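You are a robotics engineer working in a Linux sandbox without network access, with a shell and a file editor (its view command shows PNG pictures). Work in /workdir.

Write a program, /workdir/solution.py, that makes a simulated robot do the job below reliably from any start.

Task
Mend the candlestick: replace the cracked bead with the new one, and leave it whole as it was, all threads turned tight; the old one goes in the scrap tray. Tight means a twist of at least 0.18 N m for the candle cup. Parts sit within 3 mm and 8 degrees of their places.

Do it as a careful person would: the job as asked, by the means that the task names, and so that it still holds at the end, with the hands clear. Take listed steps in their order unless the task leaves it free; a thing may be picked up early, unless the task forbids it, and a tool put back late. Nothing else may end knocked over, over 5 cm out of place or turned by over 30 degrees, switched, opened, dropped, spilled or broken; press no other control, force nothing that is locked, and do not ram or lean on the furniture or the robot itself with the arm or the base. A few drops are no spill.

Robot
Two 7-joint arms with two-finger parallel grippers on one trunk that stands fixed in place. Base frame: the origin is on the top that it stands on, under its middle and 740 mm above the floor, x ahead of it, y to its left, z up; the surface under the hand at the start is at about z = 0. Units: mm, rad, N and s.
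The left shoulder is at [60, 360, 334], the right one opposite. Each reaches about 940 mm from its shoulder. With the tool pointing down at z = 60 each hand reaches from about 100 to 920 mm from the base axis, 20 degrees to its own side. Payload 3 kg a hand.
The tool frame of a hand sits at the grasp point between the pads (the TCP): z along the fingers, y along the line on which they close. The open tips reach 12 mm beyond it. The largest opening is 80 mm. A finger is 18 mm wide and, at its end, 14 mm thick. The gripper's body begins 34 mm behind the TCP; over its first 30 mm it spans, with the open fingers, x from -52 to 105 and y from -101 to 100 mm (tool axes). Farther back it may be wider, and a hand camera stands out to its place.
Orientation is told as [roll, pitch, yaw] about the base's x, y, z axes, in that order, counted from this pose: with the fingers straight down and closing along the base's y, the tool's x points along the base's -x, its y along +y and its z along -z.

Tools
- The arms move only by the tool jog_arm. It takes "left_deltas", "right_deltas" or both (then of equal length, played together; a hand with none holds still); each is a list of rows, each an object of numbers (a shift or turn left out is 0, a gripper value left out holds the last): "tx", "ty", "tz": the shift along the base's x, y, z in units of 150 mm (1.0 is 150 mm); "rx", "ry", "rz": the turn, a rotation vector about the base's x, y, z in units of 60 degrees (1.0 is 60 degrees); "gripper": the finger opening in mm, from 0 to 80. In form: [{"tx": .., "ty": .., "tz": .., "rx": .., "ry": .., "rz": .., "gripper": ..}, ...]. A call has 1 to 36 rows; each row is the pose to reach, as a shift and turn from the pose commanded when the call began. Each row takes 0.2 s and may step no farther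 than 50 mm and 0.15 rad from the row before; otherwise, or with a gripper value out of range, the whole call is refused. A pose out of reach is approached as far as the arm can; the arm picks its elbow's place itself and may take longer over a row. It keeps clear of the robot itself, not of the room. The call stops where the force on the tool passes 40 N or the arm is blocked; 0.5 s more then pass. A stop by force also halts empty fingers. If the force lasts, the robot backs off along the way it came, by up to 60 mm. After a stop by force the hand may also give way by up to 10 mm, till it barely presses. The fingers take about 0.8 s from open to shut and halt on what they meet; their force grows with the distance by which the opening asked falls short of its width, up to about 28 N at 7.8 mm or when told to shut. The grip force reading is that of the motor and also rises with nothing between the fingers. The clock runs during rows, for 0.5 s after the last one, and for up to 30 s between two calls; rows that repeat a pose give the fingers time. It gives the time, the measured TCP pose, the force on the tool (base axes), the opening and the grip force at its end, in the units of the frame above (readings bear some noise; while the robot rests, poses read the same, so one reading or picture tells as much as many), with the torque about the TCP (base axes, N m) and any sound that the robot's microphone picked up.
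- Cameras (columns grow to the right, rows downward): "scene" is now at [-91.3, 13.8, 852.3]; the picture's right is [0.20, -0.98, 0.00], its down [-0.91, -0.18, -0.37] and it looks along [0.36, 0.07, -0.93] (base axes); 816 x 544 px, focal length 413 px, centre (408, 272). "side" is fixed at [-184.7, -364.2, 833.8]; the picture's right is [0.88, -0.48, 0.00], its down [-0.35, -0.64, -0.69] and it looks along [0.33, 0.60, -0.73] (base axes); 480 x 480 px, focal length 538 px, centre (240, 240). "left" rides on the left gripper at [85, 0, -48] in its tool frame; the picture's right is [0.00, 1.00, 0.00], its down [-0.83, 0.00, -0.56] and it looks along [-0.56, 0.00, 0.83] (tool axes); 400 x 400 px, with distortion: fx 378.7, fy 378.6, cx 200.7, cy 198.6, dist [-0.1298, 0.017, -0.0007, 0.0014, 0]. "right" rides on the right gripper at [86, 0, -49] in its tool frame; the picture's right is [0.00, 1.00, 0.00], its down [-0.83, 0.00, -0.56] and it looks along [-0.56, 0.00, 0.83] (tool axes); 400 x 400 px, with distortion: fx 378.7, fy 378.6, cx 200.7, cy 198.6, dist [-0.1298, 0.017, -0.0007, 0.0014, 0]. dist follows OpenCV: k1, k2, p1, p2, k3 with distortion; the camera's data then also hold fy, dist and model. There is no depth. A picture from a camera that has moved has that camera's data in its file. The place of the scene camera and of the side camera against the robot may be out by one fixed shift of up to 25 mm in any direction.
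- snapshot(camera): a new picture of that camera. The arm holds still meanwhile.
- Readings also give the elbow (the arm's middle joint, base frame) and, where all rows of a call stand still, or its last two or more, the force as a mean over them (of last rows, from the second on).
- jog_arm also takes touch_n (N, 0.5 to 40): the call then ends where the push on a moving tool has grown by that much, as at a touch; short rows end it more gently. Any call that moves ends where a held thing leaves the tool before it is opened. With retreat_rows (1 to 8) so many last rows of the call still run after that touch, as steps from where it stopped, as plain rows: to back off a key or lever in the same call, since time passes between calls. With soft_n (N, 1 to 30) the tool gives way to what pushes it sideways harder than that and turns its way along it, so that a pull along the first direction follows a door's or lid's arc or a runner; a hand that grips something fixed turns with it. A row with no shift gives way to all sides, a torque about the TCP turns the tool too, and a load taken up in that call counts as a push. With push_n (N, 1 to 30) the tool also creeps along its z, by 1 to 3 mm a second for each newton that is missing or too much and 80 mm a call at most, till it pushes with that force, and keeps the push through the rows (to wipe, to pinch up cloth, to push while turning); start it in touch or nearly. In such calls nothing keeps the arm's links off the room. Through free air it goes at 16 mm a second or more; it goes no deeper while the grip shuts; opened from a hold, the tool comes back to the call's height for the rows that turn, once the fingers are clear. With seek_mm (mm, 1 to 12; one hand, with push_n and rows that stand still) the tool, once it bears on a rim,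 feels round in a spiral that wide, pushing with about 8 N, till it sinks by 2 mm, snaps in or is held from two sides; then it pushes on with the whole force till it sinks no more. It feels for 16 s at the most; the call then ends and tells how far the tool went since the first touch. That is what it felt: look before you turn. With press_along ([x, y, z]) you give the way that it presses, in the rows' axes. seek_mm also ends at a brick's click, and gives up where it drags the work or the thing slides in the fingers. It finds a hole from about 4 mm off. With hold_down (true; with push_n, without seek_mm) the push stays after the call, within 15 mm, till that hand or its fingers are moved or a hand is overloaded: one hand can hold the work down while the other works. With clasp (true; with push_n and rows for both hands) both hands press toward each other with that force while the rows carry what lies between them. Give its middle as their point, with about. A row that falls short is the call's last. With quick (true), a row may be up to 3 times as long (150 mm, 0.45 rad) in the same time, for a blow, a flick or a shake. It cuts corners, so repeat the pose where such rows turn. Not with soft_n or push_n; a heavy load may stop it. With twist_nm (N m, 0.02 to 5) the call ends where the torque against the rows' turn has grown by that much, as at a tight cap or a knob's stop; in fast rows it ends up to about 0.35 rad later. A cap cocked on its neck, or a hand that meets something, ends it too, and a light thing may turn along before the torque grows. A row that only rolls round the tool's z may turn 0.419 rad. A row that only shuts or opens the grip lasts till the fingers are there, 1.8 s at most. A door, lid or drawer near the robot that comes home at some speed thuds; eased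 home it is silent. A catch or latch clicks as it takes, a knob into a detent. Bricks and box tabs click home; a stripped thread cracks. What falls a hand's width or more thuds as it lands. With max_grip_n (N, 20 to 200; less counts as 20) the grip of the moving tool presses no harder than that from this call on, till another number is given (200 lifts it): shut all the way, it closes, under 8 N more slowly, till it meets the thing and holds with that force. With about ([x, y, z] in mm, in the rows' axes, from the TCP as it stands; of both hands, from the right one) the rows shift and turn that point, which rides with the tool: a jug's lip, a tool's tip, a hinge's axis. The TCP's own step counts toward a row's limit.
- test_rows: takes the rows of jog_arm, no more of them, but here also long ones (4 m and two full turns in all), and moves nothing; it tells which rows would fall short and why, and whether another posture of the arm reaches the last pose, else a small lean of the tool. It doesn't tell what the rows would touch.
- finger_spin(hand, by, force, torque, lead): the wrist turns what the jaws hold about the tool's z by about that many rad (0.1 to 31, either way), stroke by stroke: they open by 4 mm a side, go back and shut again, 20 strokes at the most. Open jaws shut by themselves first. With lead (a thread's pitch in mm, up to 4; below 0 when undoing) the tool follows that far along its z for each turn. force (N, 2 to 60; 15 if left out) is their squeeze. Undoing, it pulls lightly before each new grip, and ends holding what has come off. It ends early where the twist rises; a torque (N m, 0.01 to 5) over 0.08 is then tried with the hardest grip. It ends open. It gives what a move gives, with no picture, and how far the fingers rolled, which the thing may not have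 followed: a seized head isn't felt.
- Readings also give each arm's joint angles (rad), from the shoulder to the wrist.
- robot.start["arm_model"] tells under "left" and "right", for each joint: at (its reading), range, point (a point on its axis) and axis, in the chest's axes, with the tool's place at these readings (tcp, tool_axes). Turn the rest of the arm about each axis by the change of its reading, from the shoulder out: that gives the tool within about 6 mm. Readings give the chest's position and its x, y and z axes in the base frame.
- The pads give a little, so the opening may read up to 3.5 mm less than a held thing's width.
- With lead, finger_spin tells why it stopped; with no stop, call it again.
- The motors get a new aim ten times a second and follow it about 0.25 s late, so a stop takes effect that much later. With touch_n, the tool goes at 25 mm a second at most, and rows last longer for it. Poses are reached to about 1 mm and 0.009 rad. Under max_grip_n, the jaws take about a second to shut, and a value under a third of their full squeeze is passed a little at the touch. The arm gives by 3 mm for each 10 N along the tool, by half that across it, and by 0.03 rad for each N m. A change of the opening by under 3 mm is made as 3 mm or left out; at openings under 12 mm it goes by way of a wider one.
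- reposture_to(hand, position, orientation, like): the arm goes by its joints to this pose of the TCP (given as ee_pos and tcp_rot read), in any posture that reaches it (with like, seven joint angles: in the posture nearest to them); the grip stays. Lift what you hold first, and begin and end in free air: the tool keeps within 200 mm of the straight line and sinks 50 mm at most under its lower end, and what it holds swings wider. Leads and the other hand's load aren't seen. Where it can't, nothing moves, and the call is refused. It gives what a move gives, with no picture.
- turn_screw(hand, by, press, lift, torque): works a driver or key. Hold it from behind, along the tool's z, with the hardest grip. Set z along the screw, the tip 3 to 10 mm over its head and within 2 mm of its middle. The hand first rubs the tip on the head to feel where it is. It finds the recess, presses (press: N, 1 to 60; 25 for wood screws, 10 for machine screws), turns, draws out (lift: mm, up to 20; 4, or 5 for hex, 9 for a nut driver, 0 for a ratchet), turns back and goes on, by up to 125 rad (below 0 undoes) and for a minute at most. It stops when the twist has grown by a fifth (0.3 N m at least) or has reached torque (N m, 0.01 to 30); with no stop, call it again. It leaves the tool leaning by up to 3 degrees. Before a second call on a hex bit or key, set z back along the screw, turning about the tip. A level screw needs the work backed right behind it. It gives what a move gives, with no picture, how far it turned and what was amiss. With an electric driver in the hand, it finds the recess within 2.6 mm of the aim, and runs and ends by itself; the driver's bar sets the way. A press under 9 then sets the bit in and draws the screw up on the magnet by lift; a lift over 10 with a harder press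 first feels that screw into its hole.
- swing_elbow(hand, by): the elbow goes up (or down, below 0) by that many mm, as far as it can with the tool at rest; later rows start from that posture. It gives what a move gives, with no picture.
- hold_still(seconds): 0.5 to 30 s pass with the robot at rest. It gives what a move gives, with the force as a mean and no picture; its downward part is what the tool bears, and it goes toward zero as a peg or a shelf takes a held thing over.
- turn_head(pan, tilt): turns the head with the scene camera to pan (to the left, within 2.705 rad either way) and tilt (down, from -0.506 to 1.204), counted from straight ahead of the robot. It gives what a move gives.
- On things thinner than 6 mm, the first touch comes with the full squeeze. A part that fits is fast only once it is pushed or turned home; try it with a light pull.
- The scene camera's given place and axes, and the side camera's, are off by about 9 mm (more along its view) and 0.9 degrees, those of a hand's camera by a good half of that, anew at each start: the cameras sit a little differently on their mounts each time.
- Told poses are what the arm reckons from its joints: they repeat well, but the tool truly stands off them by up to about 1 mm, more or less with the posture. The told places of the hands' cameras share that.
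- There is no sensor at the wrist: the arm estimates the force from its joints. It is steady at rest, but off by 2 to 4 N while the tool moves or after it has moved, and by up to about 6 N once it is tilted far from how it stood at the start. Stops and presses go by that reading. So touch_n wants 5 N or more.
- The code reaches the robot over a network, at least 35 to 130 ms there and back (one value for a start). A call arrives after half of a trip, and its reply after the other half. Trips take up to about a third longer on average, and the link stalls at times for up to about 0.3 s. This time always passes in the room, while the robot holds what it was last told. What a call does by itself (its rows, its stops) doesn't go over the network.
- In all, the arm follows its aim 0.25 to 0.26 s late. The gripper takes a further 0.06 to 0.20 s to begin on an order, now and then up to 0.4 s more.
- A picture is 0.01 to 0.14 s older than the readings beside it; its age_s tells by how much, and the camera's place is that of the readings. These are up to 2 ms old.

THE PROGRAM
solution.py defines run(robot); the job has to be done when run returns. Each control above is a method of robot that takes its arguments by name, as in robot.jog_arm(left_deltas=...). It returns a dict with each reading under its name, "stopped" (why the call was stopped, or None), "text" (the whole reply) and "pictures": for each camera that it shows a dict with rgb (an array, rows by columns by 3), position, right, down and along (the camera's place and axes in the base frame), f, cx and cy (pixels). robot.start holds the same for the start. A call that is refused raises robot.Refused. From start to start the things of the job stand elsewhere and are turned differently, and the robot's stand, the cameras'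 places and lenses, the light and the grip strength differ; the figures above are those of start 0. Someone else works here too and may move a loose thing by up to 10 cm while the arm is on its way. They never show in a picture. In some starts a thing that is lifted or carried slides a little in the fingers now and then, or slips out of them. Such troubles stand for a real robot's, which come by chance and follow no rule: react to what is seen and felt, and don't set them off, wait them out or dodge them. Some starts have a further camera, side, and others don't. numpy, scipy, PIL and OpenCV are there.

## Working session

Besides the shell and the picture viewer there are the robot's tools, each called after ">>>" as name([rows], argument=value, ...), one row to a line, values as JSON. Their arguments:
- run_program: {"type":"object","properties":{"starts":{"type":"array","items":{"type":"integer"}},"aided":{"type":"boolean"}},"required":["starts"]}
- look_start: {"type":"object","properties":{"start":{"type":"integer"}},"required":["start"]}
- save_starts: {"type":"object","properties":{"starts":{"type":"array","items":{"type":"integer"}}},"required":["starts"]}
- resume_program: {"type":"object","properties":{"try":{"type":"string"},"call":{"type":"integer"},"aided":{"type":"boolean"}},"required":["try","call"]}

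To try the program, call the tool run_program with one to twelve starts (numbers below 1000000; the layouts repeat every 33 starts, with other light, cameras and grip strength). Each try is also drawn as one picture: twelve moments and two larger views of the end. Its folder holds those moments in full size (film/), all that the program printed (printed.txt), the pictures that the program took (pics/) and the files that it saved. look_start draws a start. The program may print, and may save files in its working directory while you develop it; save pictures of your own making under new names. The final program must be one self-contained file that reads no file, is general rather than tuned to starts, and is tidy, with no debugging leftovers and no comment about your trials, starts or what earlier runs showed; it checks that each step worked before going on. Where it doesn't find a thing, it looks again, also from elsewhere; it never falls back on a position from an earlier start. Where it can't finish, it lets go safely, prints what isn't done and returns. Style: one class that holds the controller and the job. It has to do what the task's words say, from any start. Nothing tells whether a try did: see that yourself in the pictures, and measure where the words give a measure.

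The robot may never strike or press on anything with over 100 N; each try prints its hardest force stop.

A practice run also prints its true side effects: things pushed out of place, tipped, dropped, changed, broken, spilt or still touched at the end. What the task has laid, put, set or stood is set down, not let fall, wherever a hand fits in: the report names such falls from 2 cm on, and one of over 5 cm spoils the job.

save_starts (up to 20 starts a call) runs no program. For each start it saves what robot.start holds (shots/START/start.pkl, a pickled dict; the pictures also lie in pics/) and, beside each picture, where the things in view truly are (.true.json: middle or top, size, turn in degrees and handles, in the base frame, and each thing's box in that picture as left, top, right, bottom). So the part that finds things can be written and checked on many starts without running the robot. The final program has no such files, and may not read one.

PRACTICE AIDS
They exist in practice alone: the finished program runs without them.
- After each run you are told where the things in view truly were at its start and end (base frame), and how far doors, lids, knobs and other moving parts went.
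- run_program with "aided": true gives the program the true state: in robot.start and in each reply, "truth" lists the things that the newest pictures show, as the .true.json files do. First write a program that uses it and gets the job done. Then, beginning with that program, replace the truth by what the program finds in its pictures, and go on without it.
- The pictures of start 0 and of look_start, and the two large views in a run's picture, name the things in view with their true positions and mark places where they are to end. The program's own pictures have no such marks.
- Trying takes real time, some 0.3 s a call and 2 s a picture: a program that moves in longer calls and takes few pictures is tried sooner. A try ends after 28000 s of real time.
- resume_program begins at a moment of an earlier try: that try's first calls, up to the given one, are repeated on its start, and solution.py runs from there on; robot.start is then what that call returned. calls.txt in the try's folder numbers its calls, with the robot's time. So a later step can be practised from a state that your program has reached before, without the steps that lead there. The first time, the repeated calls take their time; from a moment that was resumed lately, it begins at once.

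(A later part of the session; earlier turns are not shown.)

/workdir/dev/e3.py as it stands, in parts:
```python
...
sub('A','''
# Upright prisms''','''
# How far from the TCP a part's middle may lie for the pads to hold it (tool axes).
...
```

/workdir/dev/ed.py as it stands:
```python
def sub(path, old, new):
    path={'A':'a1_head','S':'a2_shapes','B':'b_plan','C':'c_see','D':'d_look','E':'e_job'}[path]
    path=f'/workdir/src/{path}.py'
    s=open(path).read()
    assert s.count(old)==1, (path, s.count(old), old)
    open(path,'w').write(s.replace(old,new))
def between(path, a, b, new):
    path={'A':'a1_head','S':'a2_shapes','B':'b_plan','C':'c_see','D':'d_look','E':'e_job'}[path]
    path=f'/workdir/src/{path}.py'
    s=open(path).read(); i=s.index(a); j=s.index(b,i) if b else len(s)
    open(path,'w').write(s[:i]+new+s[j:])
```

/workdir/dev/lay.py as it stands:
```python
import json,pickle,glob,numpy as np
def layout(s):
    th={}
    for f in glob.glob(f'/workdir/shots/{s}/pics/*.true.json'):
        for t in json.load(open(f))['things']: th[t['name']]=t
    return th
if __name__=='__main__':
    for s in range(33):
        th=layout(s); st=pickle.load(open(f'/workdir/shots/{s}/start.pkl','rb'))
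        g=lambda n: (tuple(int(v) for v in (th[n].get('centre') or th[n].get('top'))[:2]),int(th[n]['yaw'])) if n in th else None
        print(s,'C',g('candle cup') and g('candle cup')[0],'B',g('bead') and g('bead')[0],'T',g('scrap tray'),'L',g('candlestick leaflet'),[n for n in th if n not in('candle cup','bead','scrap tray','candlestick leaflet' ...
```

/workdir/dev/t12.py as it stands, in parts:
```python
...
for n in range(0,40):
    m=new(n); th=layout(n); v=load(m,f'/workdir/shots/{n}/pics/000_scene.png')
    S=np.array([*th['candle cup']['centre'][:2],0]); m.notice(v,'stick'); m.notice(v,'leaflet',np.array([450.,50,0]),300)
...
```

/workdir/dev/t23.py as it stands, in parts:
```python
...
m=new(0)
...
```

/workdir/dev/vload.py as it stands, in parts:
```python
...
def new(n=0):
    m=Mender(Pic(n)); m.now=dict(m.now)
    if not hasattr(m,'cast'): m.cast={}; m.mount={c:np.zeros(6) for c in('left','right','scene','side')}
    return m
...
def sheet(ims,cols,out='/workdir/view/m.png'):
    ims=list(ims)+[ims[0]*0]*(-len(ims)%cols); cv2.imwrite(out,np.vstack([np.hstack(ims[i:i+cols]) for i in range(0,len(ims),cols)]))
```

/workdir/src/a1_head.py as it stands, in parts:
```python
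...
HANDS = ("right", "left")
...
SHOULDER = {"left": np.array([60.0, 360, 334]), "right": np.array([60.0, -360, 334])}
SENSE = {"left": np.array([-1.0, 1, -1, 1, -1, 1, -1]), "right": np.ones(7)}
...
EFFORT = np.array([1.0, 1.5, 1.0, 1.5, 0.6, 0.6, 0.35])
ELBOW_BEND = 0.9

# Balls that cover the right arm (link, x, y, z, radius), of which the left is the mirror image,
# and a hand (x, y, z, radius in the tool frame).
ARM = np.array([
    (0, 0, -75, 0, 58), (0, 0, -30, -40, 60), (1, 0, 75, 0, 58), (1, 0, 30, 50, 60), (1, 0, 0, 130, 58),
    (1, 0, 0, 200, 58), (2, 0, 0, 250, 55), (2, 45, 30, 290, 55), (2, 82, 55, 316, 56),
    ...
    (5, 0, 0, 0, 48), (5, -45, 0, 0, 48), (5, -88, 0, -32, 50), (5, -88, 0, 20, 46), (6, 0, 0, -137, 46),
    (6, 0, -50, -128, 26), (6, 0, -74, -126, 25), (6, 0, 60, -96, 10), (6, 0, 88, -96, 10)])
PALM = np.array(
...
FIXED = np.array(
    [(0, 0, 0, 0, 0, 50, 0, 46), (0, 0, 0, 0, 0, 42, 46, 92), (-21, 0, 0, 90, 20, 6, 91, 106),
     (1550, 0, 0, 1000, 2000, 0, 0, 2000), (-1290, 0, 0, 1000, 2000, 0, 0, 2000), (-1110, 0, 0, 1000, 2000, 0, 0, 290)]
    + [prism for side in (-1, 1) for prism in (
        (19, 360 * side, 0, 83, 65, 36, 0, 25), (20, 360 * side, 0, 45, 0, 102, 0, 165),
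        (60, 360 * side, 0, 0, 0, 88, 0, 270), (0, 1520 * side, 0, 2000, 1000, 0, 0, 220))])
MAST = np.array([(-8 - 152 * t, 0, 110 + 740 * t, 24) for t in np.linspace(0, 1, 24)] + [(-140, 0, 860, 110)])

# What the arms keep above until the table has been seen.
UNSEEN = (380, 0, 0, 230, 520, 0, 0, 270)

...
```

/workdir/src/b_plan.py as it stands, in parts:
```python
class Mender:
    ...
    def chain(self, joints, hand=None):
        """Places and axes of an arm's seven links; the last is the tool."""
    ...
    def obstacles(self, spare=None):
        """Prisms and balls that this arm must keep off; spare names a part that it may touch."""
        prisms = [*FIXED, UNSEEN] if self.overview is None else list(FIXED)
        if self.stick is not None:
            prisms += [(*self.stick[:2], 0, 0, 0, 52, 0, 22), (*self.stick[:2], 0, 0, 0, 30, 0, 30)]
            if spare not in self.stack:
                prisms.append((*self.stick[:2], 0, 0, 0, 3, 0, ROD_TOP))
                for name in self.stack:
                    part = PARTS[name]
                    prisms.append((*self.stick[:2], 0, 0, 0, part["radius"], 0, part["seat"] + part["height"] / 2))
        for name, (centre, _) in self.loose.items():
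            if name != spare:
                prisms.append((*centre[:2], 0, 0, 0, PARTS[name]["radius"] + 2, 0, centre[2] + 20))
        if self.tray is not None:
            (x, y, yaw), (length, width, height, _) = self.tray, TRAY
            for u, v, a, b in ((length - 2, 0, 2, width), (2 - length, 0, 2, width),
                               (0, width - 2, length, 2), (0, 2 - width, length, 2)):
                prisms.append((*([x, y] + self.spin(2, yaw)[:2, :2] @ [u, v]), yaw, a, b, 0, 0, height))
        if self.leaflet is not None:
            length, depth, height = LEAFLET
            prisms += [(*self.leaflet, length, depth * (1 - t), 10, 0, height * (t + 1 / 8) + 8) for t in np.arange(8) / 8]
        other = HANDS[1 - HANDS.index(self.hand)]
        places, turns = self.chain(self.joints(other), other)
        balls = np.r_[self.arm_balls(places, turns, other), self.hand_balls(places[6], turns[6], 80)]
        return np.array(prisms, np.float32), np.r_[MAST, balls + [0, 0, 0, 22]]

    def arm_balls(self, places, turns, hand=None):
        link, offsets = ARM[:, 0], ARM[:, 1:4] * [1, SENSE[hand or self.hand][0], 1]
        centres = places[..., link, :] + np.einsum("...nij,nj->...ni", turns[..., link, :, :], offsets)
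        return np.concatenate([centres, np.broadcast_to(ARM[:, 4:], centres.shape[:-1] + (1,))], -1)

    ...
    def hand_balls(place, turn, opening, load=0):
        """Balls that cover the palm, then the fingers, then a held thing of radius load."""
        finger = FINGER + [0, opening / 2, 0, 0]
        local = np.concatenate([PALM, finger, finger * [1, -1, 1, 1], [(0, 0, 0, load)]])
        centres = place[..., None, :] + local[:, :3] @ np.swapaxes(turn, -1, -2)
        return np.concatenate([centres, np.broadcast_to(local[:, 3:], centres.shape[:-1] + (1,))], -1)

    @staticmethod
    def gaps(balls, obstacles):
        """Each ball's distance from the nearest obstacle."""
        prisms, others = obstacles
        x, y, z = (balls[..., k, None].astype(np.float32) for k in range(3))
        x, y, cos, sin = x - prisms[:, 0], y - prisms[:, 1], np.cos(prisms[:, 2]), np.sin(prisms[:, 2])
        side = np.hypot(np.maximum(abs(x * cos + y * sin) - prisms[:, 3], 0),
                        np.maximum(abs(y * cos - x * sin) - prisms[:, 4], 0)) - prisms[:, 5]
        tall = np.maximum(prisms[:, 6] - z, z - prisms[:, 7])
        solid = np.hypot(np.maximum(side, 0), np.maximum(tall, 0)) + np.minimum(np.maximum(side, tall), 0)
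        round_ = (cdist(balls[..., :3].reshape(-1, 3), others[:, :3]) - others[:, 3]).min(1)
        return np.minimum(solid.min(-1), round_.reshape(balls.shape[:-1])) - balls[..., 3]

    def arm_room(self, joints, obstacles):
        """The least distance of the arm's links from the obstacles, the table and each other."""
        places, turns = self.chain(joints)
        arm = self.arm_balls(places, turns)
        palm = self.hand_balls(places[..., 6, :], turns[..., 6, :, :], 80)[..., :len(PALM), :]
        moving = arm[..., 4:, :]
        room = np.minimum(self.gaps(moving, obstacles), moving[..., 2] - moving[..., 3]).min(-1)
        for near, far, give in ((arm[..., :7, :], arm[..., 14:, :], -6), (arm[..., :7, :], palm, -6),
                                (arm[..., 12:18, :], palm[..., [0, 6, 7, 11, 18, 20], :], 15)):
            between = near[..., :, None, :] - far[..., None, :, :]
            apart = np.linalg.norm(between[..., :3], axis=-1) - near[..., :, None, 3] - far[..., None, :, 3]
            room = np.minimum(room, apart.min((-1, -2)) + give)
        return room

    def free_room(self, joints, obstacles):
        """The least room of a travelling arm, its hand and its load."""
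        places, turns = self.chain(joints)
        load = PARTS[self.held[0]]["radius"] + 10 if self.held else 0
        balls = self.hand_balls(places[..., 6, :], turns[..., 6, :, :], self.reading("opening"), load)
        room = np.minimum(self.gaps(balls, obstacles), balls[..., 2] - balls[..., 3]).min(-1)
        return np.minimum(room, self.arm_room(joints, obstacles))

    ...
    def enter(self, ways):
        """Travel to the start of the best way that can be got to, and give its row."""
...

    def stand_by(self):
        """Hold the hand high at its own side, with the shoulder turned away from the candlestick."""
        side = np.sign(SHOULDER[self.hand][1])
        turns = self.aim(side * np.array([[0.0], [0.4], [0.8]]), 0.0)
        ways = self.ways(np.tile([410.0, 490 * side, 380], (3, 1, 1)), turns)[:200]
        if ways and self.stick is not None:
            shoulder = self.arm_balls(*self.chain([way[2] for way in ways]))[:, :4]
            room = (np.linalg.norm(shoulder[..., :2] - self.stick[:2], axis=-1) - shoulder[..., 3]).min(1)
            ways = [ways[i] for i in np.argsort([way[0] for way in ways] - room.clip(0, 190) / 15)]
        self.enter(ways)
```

View /workdir/runs/025_start14/film.png

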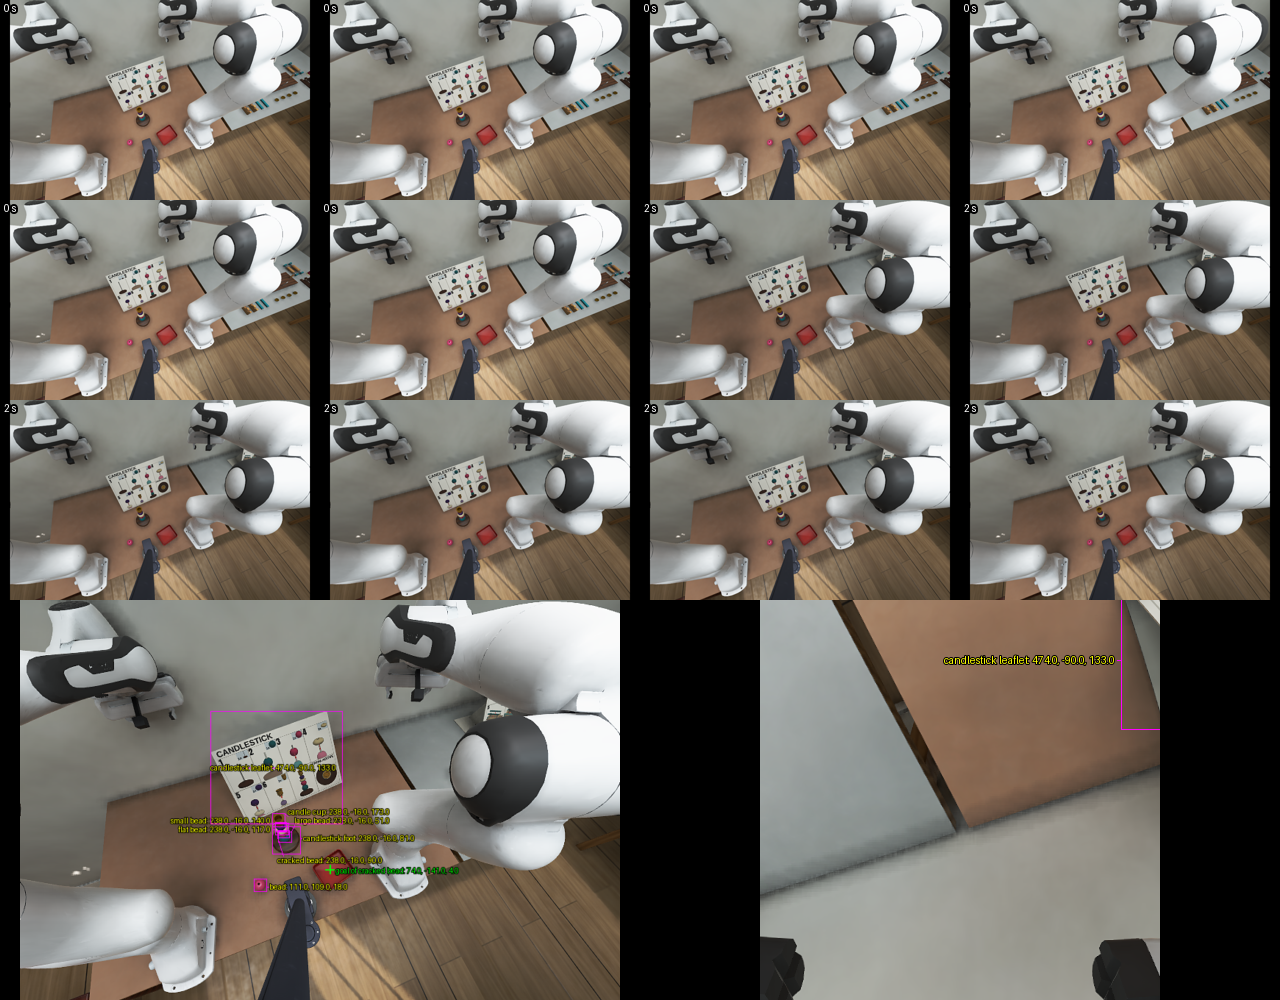

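```bash
cd /workdir/dev; cat > e4.py <<'E'
from ed import *
sub('B','''        side = np.hypot(np.maximum(abs(x * cos + y * sin) - prisms[:, 3], 0),
                        np.maximum(abs(y * cos - x * sin) - prisms[:, 4], 0)) - prisms[:, 5]
        tall = np.maximum(prisms[:, 6] - z, z - prisms[:, 7])
        solid = np.hypot(np.maximum(side, 0), np.maximum(tall, 0)) + np.minimum(np.maximum(side, tall), 0)
''','''
        def corner(a, b):
            return np.hypot(np.maximum(a, 0), np.maximum(b, 0)) + np.minimum(np.maximum(a, b), 0)

        side = corner(abs(x * cos + y * sin) - prisms[:, 3], abs(y * cos - x * sin) - prisms[:, 4]) - prisms[:, 5]
        solid = corner(side, np.maximum(prisms[:, 6] - z, z - prisms[:, 7]))
''')
E
python3 e4.py; cat > t27.py <<'E'
from t23 import *
from scipy.special import expit
D=[d for d in D if d['res']=='ok' or d['res'][0]=='R']
G=np.r_[[0]*7,[1]*4,[2]*3,[3]*2,[4]*15,[5]*6,[6]*6]; names='fore wr l7 stub palm cam fin'.split()
def balls(h,q):
    m.hand=h; pl,tu=m.chain(q); return np.r_[m.arm_balls(pl,tu)[12:],m.hand_balls(pl[6],tu[6],80)[:-1]]
def local(d,q):
    h=d['hand']; B=balls(h,q); out=[]
    for a,qa in ((h,q),(HANDS[1-HANDS.index(h)],d['other'])):
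        pl,tu=m.chain(qa,a); mir=[1,SENSE[a][0],1]
        out.append([(B[:,:3]-SHOULDER[a])*mir]+[(B[:,:3]-pl[k])@tu[k]*mir for k in (0,1)])
    return np.array(out)
X=np.array([local(d,d['end'] if d['res']=='ok' else d['q']) for d in D],np.float32); R=balls('left',D[0]['q'])[:,3]; Y=np.array([d['res']!='ok' for d in D])
X0=np.array([local(d,d['q0']) for d in D],np.float32)
mast=np.array([m.gaps(balls(d['hand'],d['q']),(np.array(FIXED[:3],np.float32),MAST)).min() for d in D])
def seg(P,a,b):
    t=(((P-a)@(b-a))/((b-a)@(b-a)+1e-6)).clip(0,1); return np.linalg.norm(P-a-t[...,None]*(b-a),axis=-1)
LK=[0,1,1,2,2]
p0=np.array([[-50,0,-280,0,0,-260,85],[0,0,-180,0,-10,-50,62],[0,-75,0,0,0,0,60],[0,75,0,0,0,0,60],[0,20,40,0,0,200,60]],float)
v0=np.r_[p0.ravel(),np.zeros(7),5,20]
def dist(v,X):
    c=v[:35].reshape(-1,7); g=v[35:42][G]
    return np.stack([seg(X[:,:,LK[i]],c[i,:3],c[i,3:6])-c[i,6]-R-g-v[42:44,None] for i in range(5)],2)
near=(dist(v0,X).min((1,2,3))<50)&(mast>10)
Xn,Yn=X[near],Y[near]; print(near.sum(),Yn.sum(),Y.sum())
def res(v,s):
    d=dist(v,Xn).reshape(len(Xn),-1); d=-2*np.log(np.exp(-d.clip(-80,80)/2).sum(1)); p=0.02+0.975*expit(-d/s)
    return np.r_[np.sqrt(-2*np.log(np.where(Yn,p,1-p))),(v-v0)/np.r_[[25]*35,[8]*7,10,10]]
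v=v0
for s in (6,3):
    v=least_squares(res,v,args=(s,),diff_step=None,x_scale=10,max_nfev=25).x
    d=dist(v,Xn).min((1,2,3)); print(s,'false ok',(Yn&(d>3)).sum(),'false refuse',(~Yn&(d<-3)).sum()); print(v[:35].reshape(-1,7).round(),dict(zip(names,v[35:42].round())),v[42:].round())
pickle.dump(v,open('caps.pkl','wb'))
dd=dist(v,X); 
print(collections.Counter((('own','oth')[a],int(c),names[G[b]]) for a,c,b in (np.unravel_index(x.argmin(),x.shape) for x in dd[Y&(dd.min((1,2,3))<5)])))
d0=dist(v,X0).min((1,2,3))
for i in np.flatnonzero(Y&(dd.min((1,2,3))>6)): a,c,b=np.unravel_index(dd[i].argmin(),dd[i].shape); print(D[i]['hand'][0],round(dd[i].min()),round(d0[i]),round(mast[i]),a,c,names[G[b]],D[i]['q'].round(1),round(D[i]['other'][0],1))
E
export OMP_NUM_THREADS=2; timeout 560 python3 t27.py | head -90
```

```text
2782 338 358
6 false ok 85 false refuse 7
[[ -37.   12. -288.    1.    6. -231.   85.]
 [   1.   -0. -187.  -21.  -33.  -62.   58.]
 [ -12.  -86.  -40.   -9.    0.   -1.   54.]
 [  -0.   83.   26.   -7.    1.    6.   57.]
 [   2.   27.   42.  -14.  -26.  275.   59.]] {'fore': np.float64(-2.0), 'wr': np.float64(-5.0), 'l7': np.float64(-3.0), 'stub': np.float64(8.0), 'palm': np.float64(2.0), 'cam': np.float64(-7.0), 'fin': np.float64(4.0)} [10. 13.]
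3 false ok 55 false refuse 10
[[ -37.   16. -287.    3.    9. -232.   85.]
 [   2.   -7. -182.  -22.  -23.  -57.   60.]
 [  -8.  -84.  -35.   -6.    0.   -1.   56.]
 [   1.   80.   22.  -11.    3.   -2.   60.]
 [  -0.   27.   42.  -12.  -31.  279.   61.]] {'fore': np.float64(-2.0), 'wr': np.float64(-5.0), 'l7': np.float64(-2.0), 'stub': np.float64(8.0), 'palm': np.float64(2.0), 'cam': np.float64(-6.0), 'fin': np.float64(4.0)} [12. 12.]
Counter({('oth', 3, 'palm'): 58, ('oth', 3, 'l7'): 52, ('oth', 0, 'fin'): 25, ('oth', 3, 'stub'): 24, ('oth', 3, 'wr'): 18, ('oth', 4, 'fore'): 17, ('own', 0, 'fin'): 14, ('oth', 4, 'wr'): 14, ('oth', 3, 'fore'): 9, ('own', 2, 'cam'): 9, ('own', 3, 'wr'): 7, ('own', 3, 'fore'): 7, ('oth', 3, 'cam'): 6, ('oth', 0, 'palm'): 5, ('own', 3, 'palm'): 5, ('oth', 3, 'fin'): 4, ('own', 0, 'palm'): 4, ('oth', 4, 'l7'): 4, ('own', 3, 'cam'): 3, ('oth', 0, 'cam'): 3, ('oth', 4, 'palm'): 3, ('own', 1, 'cam'): 3, ('own', 0, 'cam'): 2, ('own', 2, 'l7'): 2, ('own', 2, 'palm'): 2, ('own', 3, 'fin'): 1, ('oth', 1, 'cam'): 1, ('own', 1, 'fin'): 1, ('oth', 1, 'palm'): 1, ('oth', 4, 'stub'): 1})
r 8 7 44 1 3 l7 [ 0.6  0.2  0.9  2.2  0.4  1.1 -1.2] -0.1
r 7 19 32 1 3 l7 [ 0.   0.3  1.5  2.4  0.2  0.8 -1.2] -0.1
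l 9 14 22 1 0 palm [ 0.5  0.7  1.1  2.3 -1.9  1.1 -0.2] -0.5
r 37 4 86 1 0 cam [0.4 0.8 1.  2.2 0.4 0.7 1.9] 0.0
l 9 16 83 0 0 cam [ 1.1  0.   0.2  2.9 -2.5 -0.2  1.5] -0.1
l 87 70 6 0 3 wr [ 1.   0.   0.5  2.7 -2.3 -0.2  2. ] -0.1
l 6 30 36 0 0 fore [-0.4  0.8  0.9  2.9 -2.1 -0.  -1.6] -0.1
r 7 14 116 0 0 fin [ 0.4 -0.1  0.4  2.9  0.2  1.2  1.7] 0.9
r 7 14 143 0 0 fin [-0.  -0.   0.5  3.   0.5  1.3  1.4] 0.9
l 73 50 8 0 2 wr [ 2.4  0.1 -0.6  2.8  2.2 -0.2 -2.2] -0.3
l 65 102 7 1 3 fore [ 1.2  0.1  0.6  2.3  2.5  0.1 -2.8] -0.3
l 6 73 68 0 0 palm [ 1.8 -0.  -0.1  2.9  2.6 -0.2 -1.4] -0.3
l 55 3 31 0 0 palm [ 1.6 -0.   0.1  2.9  2.6  0.1 -1.6] -0.3
r 11 110 207 0 0 fin [ 0.2 -0.   0.2  2.9  0.   1.2  1.1] -1.0
r 6 36 11 0 0 cam [-0.  -0.7  1.7  3.   1.2  1.3 -0.9] -1.0
r 7 39 38 1 3 l7 [ 1.5  0.1 -0.   2.4 -0.6  0.4 -0.5] -0.6
r 6 15 88 1 3 cam [1.  0.2 0.4 2.2 0.1 0.6 1.9] -0.6
r 16 58 5 1 4 fore [ 0.  -0.9  1.3  2.6  1.4  1.   0.1] -1.4
r 19 58 27 1 4 fore [ 0.1 -0.8  1.2  2.6  1.1  1.1  0.4] -1.4
r 9 10 14 1 4 fore [0.4 0.2 1.1 2.5 0.3 0.4 0.1] -1.4
r 8 11 72 1 4 fore [ 0.6  0.6  1.   2.3  1.1 -0.1  1.4] -1.4
r 20 35 110 1 4 fore [0.5 0.5 1.  2.3 0.6 0.2 1.6] -1.4
r 28 31 102 1 4 fore [0.4 0.3 1.  2.4 0.6 0.3 1.9] -1.4
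r 12 32 78 1 4 fore [0.3 0.2 1.2 2.4 0.5 0.2 1.7] -1.4
r 21 24 97 1 4 fore [0.4 0.3 1.  2.4 0.7 0.2 1.8] -1.4
r 16 23 90 1 4 fore [0.4 0.3 1.  2.4 0.4 0.2 1.2] -1.4
l 9 10 22 0 0 palm [-0.  -0.5  1.6  2.9  1.   1.3  0.6] 0.0
r 7 60 104 0 0 fin [ 0.8 -0.2  0.3  3.   0.3  1.2  1.5] -0.1
r 10 6 66 1 4 palm [-0.2  1.1  1.6  2.5 -1.2  0.6 -0.8] -1.4
r 24 13 117 1 4 wr [ 0.2  0.5  1.2  2.2 -0.8  0.7  0.2] -1.4
r 38 13 130 1 4 stub [ 0.   0.6  1.3  2.2 -0.8  0.7  0.5] -1.4
r 7 13 153 1 3 stub [ 0.7  0.5  0.6  2.  -0.4  0.8  0.6] -1.4
r 7 13 110 1 4 fore [ 1.   0.3  0.4  2.1 -0.3  0.7  0.3] -1.4
r 12 14 164 1 3 wr [ 0.7  0.5  0.6  1.9 -0.4  0.8  0.2] -1.4
r 36 3 158 1 4 fore [ 0.4  0.5  0.9  2.1 -0.4  0.9 -0. ] -1.4
l 8 70 239 0 3 palm [-1.1 -1.   0.9  2.9  0.7  1.8 -1.5] 0.2
r 10 14 19 1 4 wr [ 1.5  0.1  0.   2.5 -1.   0.1 -1.4] 1.4
r 18 20 3 1 4 wr [ 1.4  0.1  0.1  2.5 -0.9  0.3 -1.4] 1.4
r 9 18 33 1 4 wr [ 1.2  0.1  0.1  2.5 -1.5 -0.  -2.6] 1.4
r 11 12 35 1 4 wr [ 1.2  0.1 -0.   2.5 -1.7  0.1 -2.7] 1.4
r 10 11 50 1 4 wr [ 1.2  0.1 -0.   2.6 -1.6 -0.1 -3.1] 1.4
r 20 16 89 1 4 wr [ 1.1  0.2 -0.1  2.5 -1.6 -0.4 -3.4] 1.4
r 17 27 4 1 4 wr [ 1.2  0.1  0.2  2.6 -1.6 -0.1 -3.3] 1.4
r 11 14 11 1 4 wr [ 1.1  0.2  0.4  2.4 -1.3  0.1 -3.4] 1.4
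r 7 17 30 1 4 wr [ 1.1  0.2  0.3  2.5 -1.4 -0.1 -3.5] 1.4
r 16 21 9 1 4 wr [ 1.1  0.2  0.3  2.5 -1.3 -0.1 -3.4] 1.4
r 8 14 44 1 4 wr [ 1.2  0.1 -0.   2.5 -1.6 -0.  -3.3] 1.4
```

```bash
cd /workdir/dev; cat > e5.py <<'E'
from ed import *
sub('A','(0, 0, -75, 0, 58), (0, 0, -30, -40, 60), (1, 0, 75, 0, 58), (1, 0, 30, 50, 60)','(0, 0, -82, -20, 58), (0, -10, -30, -45, 60), (1, 0, 80, 15, 60), (1, 0, 30, 50, 60)')
sub('A','(6, 0, 60, -96, 10), (6, 0, 88, -96, 10)','(6, 0, 60, -96, 12), (6, 0, 88, -96, 14)')
between('A','# Upright prisms','''
# What the arms keep''','''# Upright prisms (x, y, yaw, half length, half width, rounding, foot, top): the robot's stand, the
# arms' plates and the bounds of the room that the arms keep to.
FIXED = np.array(
    [(0, 0, 0, 0, 0, 50, 0, 46), (0, 0, 0, 0, 0, 42, 46, 92), (-21, 0, 0, 90, 20, 6, 91, 106),
     (1550, 0, 0, 1000, 2000, 0, 0, 2000), (-1290, 0, 0, 1000, 2000, 0, 0, 2000), (-1110, 0, 0, 1000, 2000, 0, 0, 290)]
    + [prism for side in (-1, 1)
       for prism in ((19, 360 * side, 0, 83, 65, 30, 0, 25), (0, 1520 * side, 0, 2000, 1000, 0, 0, 220))])

# Balls that cover the mast, the head and the arms' pedestals, and how far a hand has to keep from the robot.
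TRUNK = np.array(
    [(-8 - 152 * t, 0, 110 + 740 * t, 20) for t in np.linspace(0, 1, 24)] + [(-140, 0, 860, 110)]
    + [ball for side in (-1, 1) for ball in [(23, 348 * side, 47, 86), (63, 351 * side, 102, 86)]
       + [(60, 358 * side, z, 60) for z in (165, 200, 235, 270)]])
BERTH = 12
''')
sub('B','np.r_[MAST, balls + [0, 0, 0, 22]]','np.r_[TRUNK, balls]')
sub('B','''    def gaps(balls, obstacles):
        """Each ball's distance from the nearest obstacle."""''','''    def gaps(balls, obstacles, berth=BERTH):
        """Each ball's distance from the nearest obstacle, the robot's own parts counting as wider by berth."""''')
sub('B','- others[:, 3]).min(1)','- others[:, 3]).min(1) - berth')
sub('B','''        moving = arm[..., 4:, :]
        room = np.minimum(self.gaps(moving, obstacles), moving''','''        moving = arm[..., 5:, :]
        room = np.minimum(self.gaps(moving, obstacles, 2), moving''')
sub('B','arm[..., 14:, :], -6), (arm[..., :7, :], palm, -6)','arm[..., 14:, :], -2), (arm[..., :7, :], palm, -4)')
between('B','    def stand_by','','''    def stand_by(self):
        """Hold the hand high at its own side, the narrow side of the shoulder toward the candlestick."""
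        facing = 0.0
        if self.stick is not None:
            x, y, _ = self.stick - SHOULDER[self.hand]
            facing = math.atan2(y * SENSE[self.hand][0], x)
        self.enter((0, 0, np.array([share * facing, -0.3, -0.3 - share * facing, 2.25, 0, 1.6, 0])) for share in (1, 0.6, 0))
''')
E
python3 e5.py; python3 - <<'E'
from vload import *
m=new(0); print(m.limits)
for m.hand in HANDS:
  for f in (0,.7,1.2,1.57,1.9):
    q=np.array([f,-.3,-.3-f,2.25,0,1.6,0]); pl,tu=m.chain(q); B=np.r_[m.arm_balls(pl,tu)[5:],m.hand_balls(pl[6],tu[6],80)]
    print(m.hand,f,pl[6].round(),(B[:,:3]-B[:,3:]).min(0).round(),(B[:,:3]+B[:,3:]).max(0).round(),m.free_room(q,m.obstacles()).round())
E
```

```text
[[-2.86234  2.86234]
 [-1.72788  1.72788]
 [-2.86234  2.86234]
 [ 0.9      3.03687]
 [-2.86234  2.86234]
 [-0.57596  3.12414]
 [-3.64774  2.07694]]
right 0 [ 416. -468.  365.] [ -69. -588.  349.] [ 554. -276.  763.] -4.0
right 0.7 [ 419. -459.  320.] [ -52. -597.  297.] [ 574. -338.  740.] -24.0
right 1.2 [ 417. -448.  270.] [ -22. -595.  244.] [ 596. -357.  713.] -46.0
right 1.57 [ 409. -441.  230.] [   2. -588.  206.] [ 607. -361.  700.] -57.0
right 1.9 [ 399. -438.  198.] [  21. -581.  176.] [ 613. -358.  691.] -75.0
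left 0 [416. 468. 365.] [-69. 276. 349.] [554. 588. 763.] -4.0
left 0.7 [419. 459. 320.] [-52. 338. 297.] [574. 597. 740.] -24.0
left 1.2 [417. 448. 270.] [-22. 357. 244.] [596. 595. 713.] -46.0
left 1.57 [409. 441. 230.] [  2. 361. 206.] [607. 588. 700.] -57.0
left 1.9 [399. 438. 198.] [ 21. 358. 176.] [613. 581. 691.] -75.0
```

```bash
cd /workdir/dev; python3 - <<'E'
from vload import *
m=new(0); m.hand='right'
for fun in (lambda f:[f,-.3,-.35-1.25*f,2.25-.12*f,0,1.7,0],lambda f:[f,-.4,-.35-1.2*f,2.3-.15*f,0,1.7,0], lambda f:[f,-.35+.1*f,-.4-1.15*f,2.3-.15*f,0,1.7+.15*f,0]):
  for f in (0,.7,1.2,1.57,1.9):
    q=np.array(fun(f)); pl,tu=m.chain(q); B=np.r_[m.arm_balls(pl,tu)[5:],m.hand_balls(pl[6],tu[6],80)]
    print(q.round(2),pl[6].round(),(B[:,:3]-B[:,3:]).min(0).round(),(B[:,:3]+B[:,3:]).max(0).round(),m.free_room(q,m.obstacles()).round())
E
grep -n "0[0-9][0-9]_start" /dev/null; ls /workdir/runs | head -20
```

```text
[ 0.   -0.3  -0.35  2.25  0.    1.7   0.  ] [ 389. -478.  365.] [ -69. -604.  349.] [ 545. -280.  762.] 5.0
[ 0.7  -0.3  -1.23  2.17  0.    1.7   0.  ] [ 391. -543.  329.] [ -52. -708.  305.] [ 535. -340.  737.] 15.0
[ 1.2  -0.3  -1.85  2.11  0.    1.7   0.  ] [ 380. -588.  277.] [ -22. -778.  252.] [ 528. -357.  708.] 22.0
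[ 1.57 -0.3  -2.31  2.06  0.    1.7   0.  ] [ 363. -622.  241.] [   2. -819.  219.] [ 515. -361.  691.] -1.0
[ 1.9  -0.3  -2.72  2.02  0.    1.7   0.  ] [ 342. -656.  221.] [  21. -853.  204.] [ 501. -358.  682.] -16.0
[ 0.   -0.4  -0.35  2.3   0.    1.7   0.  ] [ 372. -471.  379.] [ -92. -599.  361.] [ 518. -280.  763.] 32.0
[ 0.7  -0.4  -1.19  2.19  0.    1.7   0.  ] [ 389. -525.  338.] [ -69. -699.  310.] [ 528. -352.  731.] 22.0
[ 1.2  -0.4  -1.79  2.12  0.    1.7   0.  ] [ 392. -561.  273.] [ -30. -759.  244.] [ 542. -375.  695.] 8.0
[ 1.57 -0.4  -2.23  2.06  0.    1.7   0.  ] [ 383. -588.  224.] [   2. -793.  199.] [ 543. -380.  678.] -21.0
[ 1.9  -0.4  -2.63  2.01  0.    1.7   0.  ] [ 369. -618.  193.] [  27. -820.  173.] [ 538. -376.  664.] -47.0
[ 0.   -0.35 -0.4   2.3   0.    1.7   0.  ] [ 368. -486.  361.] [ -81. -617.  343.] [ 521. -285.  759.] 29.0
[ 0.7  -0.28 -1.2   2.19  0.    1.8   0.  ] [ 366. -521.  326.] [ -48. -688.  303.] [ 539. -338.  735.] 11.0
[ 1.2  -0.23 -1.78  2.12  0.    1.88  0.  ] [ 358. -549.  302.] [ -16. -730.  280.] [ 547. -344.  720.] 3.0
[ 1.57 -0.19 -2.21  2.06  0.    1.94  0.  ] [ 350. -571.  298.] [   2. -756.  280.] [ 546. -340.  716.] 4.0
[ 1.9  -0.16 -2.58  2.01  0.    1.98  0.  ] [ 343. -591.  308.] [  12. -777.  290.] [ 541. -332.  719.] 9.0
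003_start0
004_start0
005_start0
006_start0
007_start0
008_start0
009_start0
010_start0
011_start15
012_start0
013_start0
014_start22
014_start7
015_start22
015_start7
016_start0
016_start22
016_start5
017_start0
018_start0
```

```bash
cd /workdir/dev; python3 - <<'E'
from vload import *
ims=[]
for n in range(33):
    im=cv2.resize(cv2.imread(f'/workdir/shots/{n}/pics/000_scene.png'),(326,218),interpolation=cv2.INTER_AREA); cv2.putText(im,str(n),(5,20),0,.7,(0,255,255),2); ims.append(im)
sheet(ims,6)
E
```

```text
(no output)
```

View /workdir/view/m.png

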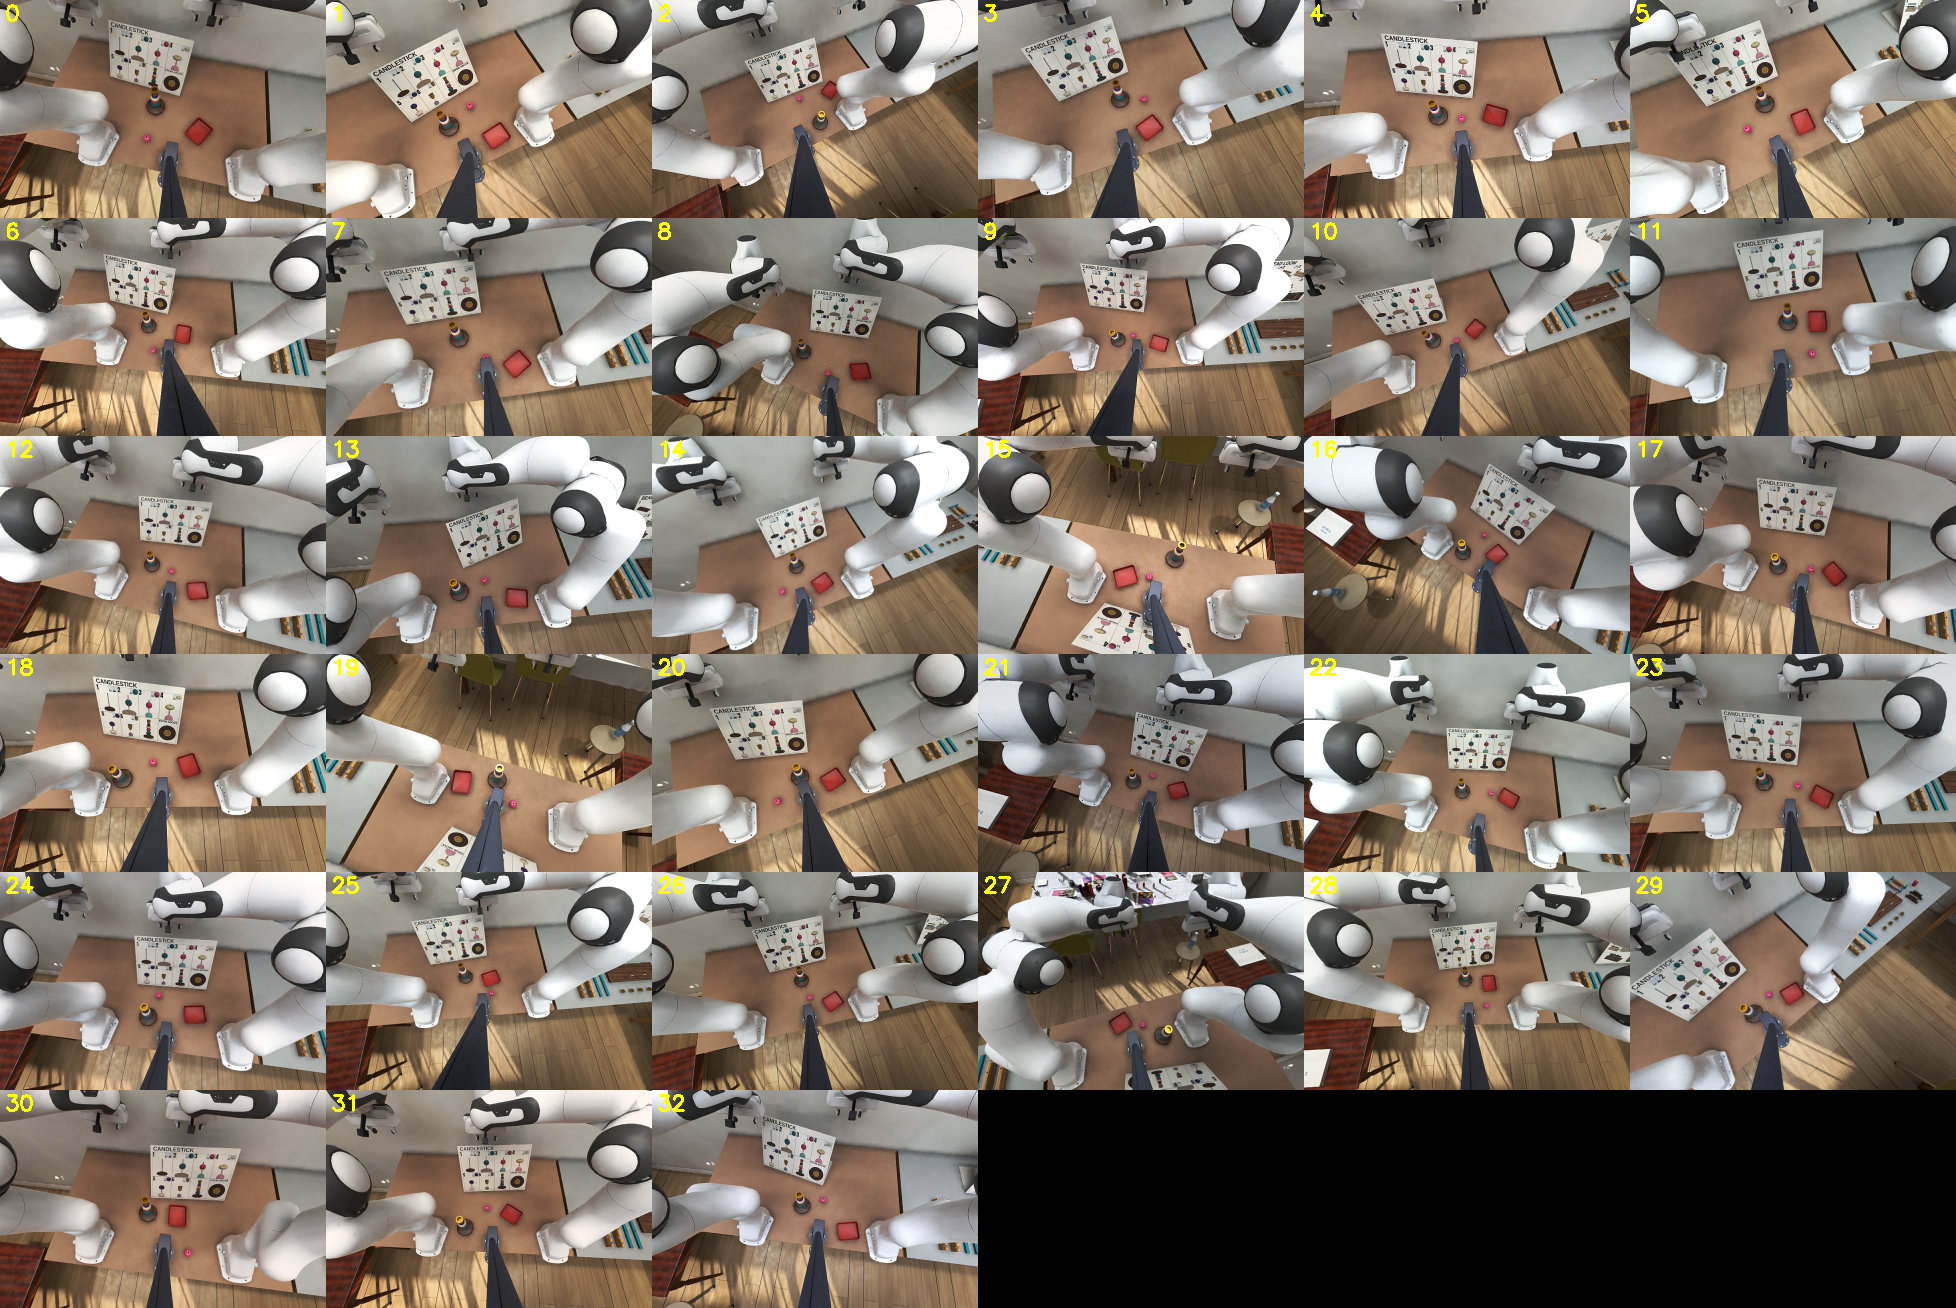

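```bash
cd /workdir/dev; cat > e6.py <<'E'
from ed import *
sub('B','np.array([share * facing, -0.3, -0.3 - share * facing, 2.25, 0, 1.6, 0])','REST + share * facing * SWIVEL')
sub('A','''ELBOW_BEND = 0.9
''','''ELBOW_BEND = 0.9

# The posture of an idle arm, and how it changes as the shoulder turns under the resting hand.
REST = np.array([0, -0.35, -0.42, 2.3, 0, 1.7, 0])
SWIVEL = np.array([1, 0.17, -1.14, -0.15, 0, 0.22, 0])
''')
E
python3 e6.py; python3 - <<'E'
from vload import *
m=new(0); m.hand='right'
for f in (0,.4,.7,1.2,1.57,1.9):
    q=REST+f*SWIVEL; pl,tu=m.chain(q); B=np.r_[m.arm_balls(pl,tu)[5:],m.hand_balls(pl[6],tu[6],80)]
    print(q.round(2),pl[6].round(),(B[:,:3]-B[:,3:]).min(0).round(),(B[:,:3]+B[:,3:]).max(0).round(),m.free_room(q,m.obstacles()).round())
E
export OMP_NUM_THREADS=1; timeout 560 python3 mock.py 2 8 16 18 27 9 13 17 31 14
```

```text
[ 0.   -0.35 -0.42  2.3   0.    1.7   0.  ] [ 366. -492.  360.] [ -81. -624.  342.] [ 518. -287.  759.] 32.0
[ 0.4  -0.28 -0.88  2.24  0.    1.79  0.  ] [ 360. -508.  338.] [ -59. -661.  317.] [ 532. -324.  746.] 18.0
[ 0.7  -0.23 -1.22  2.19  0.    1.85  0.  ] [ 354. -521.  323.] [ -39. -687.  302.] [ 541. -331.  736.] 9.0
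[ 1.2  -0.15 -1.79  2.12  0.    1.96  0.  ] [ 341. -545.  317.] [  -9. -721.  299.] [ 545. -329.  728.] 5.0
[ 1.57 -0.08 -2.21  2.06  0.    2.05  0.  ] [ 332. -563.  334.] [   2. -742.  314.] [ 540. -319.  733.] 10.0
[ 1.9  -0.03 -2.59  2.01  0.    2.12  0.  ] [ 323. -576.  365.] [   4. -756.  345.] [ 529. -307.  744.] 21.0
8 OK [164. 241.] [91. 43.] r calls 427 path 48 flips 0 limit 0 tr 0 13s 
2 OK [  53. -144.] [268. -89.] l calls 261 path 53 flips 0 limit 0 tr 0 17s 
16 OK [ 50. 183.] [222. 125.] r calls 303 path 67 flips 1 limit 0 tr 0 17s 
18 OK [ 91. 205.] [175.  48.] r calls 435 path 55 flips 0 limit 0 tr 1 15s take.le cali!l take.ri cali unsc*20 park take.sm park take.fl park take.cr scra pick.ne thre pick.fl thre pick.sm thre pick.cu thre tigh*21
9 OK [100. 134.] [124.  26.] r calls 266 path 59 flips 0 limit 0 tr 0 16s 
27 OK [  18. -173.] [108. -75.] l calls 266 path 61 flips 0 limit 0 tr 0 28s 
13 OK [130. 146.] [181.   3.] r calls 276 path 59 flips 2 limit 0 tr 0 17s 
17 OK [100. 157.] [129. -31.] r calls 256 path 51 flips 0 limit 0 tr 0 12s 
31 OK [ 79. 165.] [210.  39.] r calls 271 path 60 flips 0 limit 0 tr 0 19s 
14 OK [238. -16.] [111. 109.] l calls 256 path 48 flips 0 limit 0 tr 0 16s 
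```

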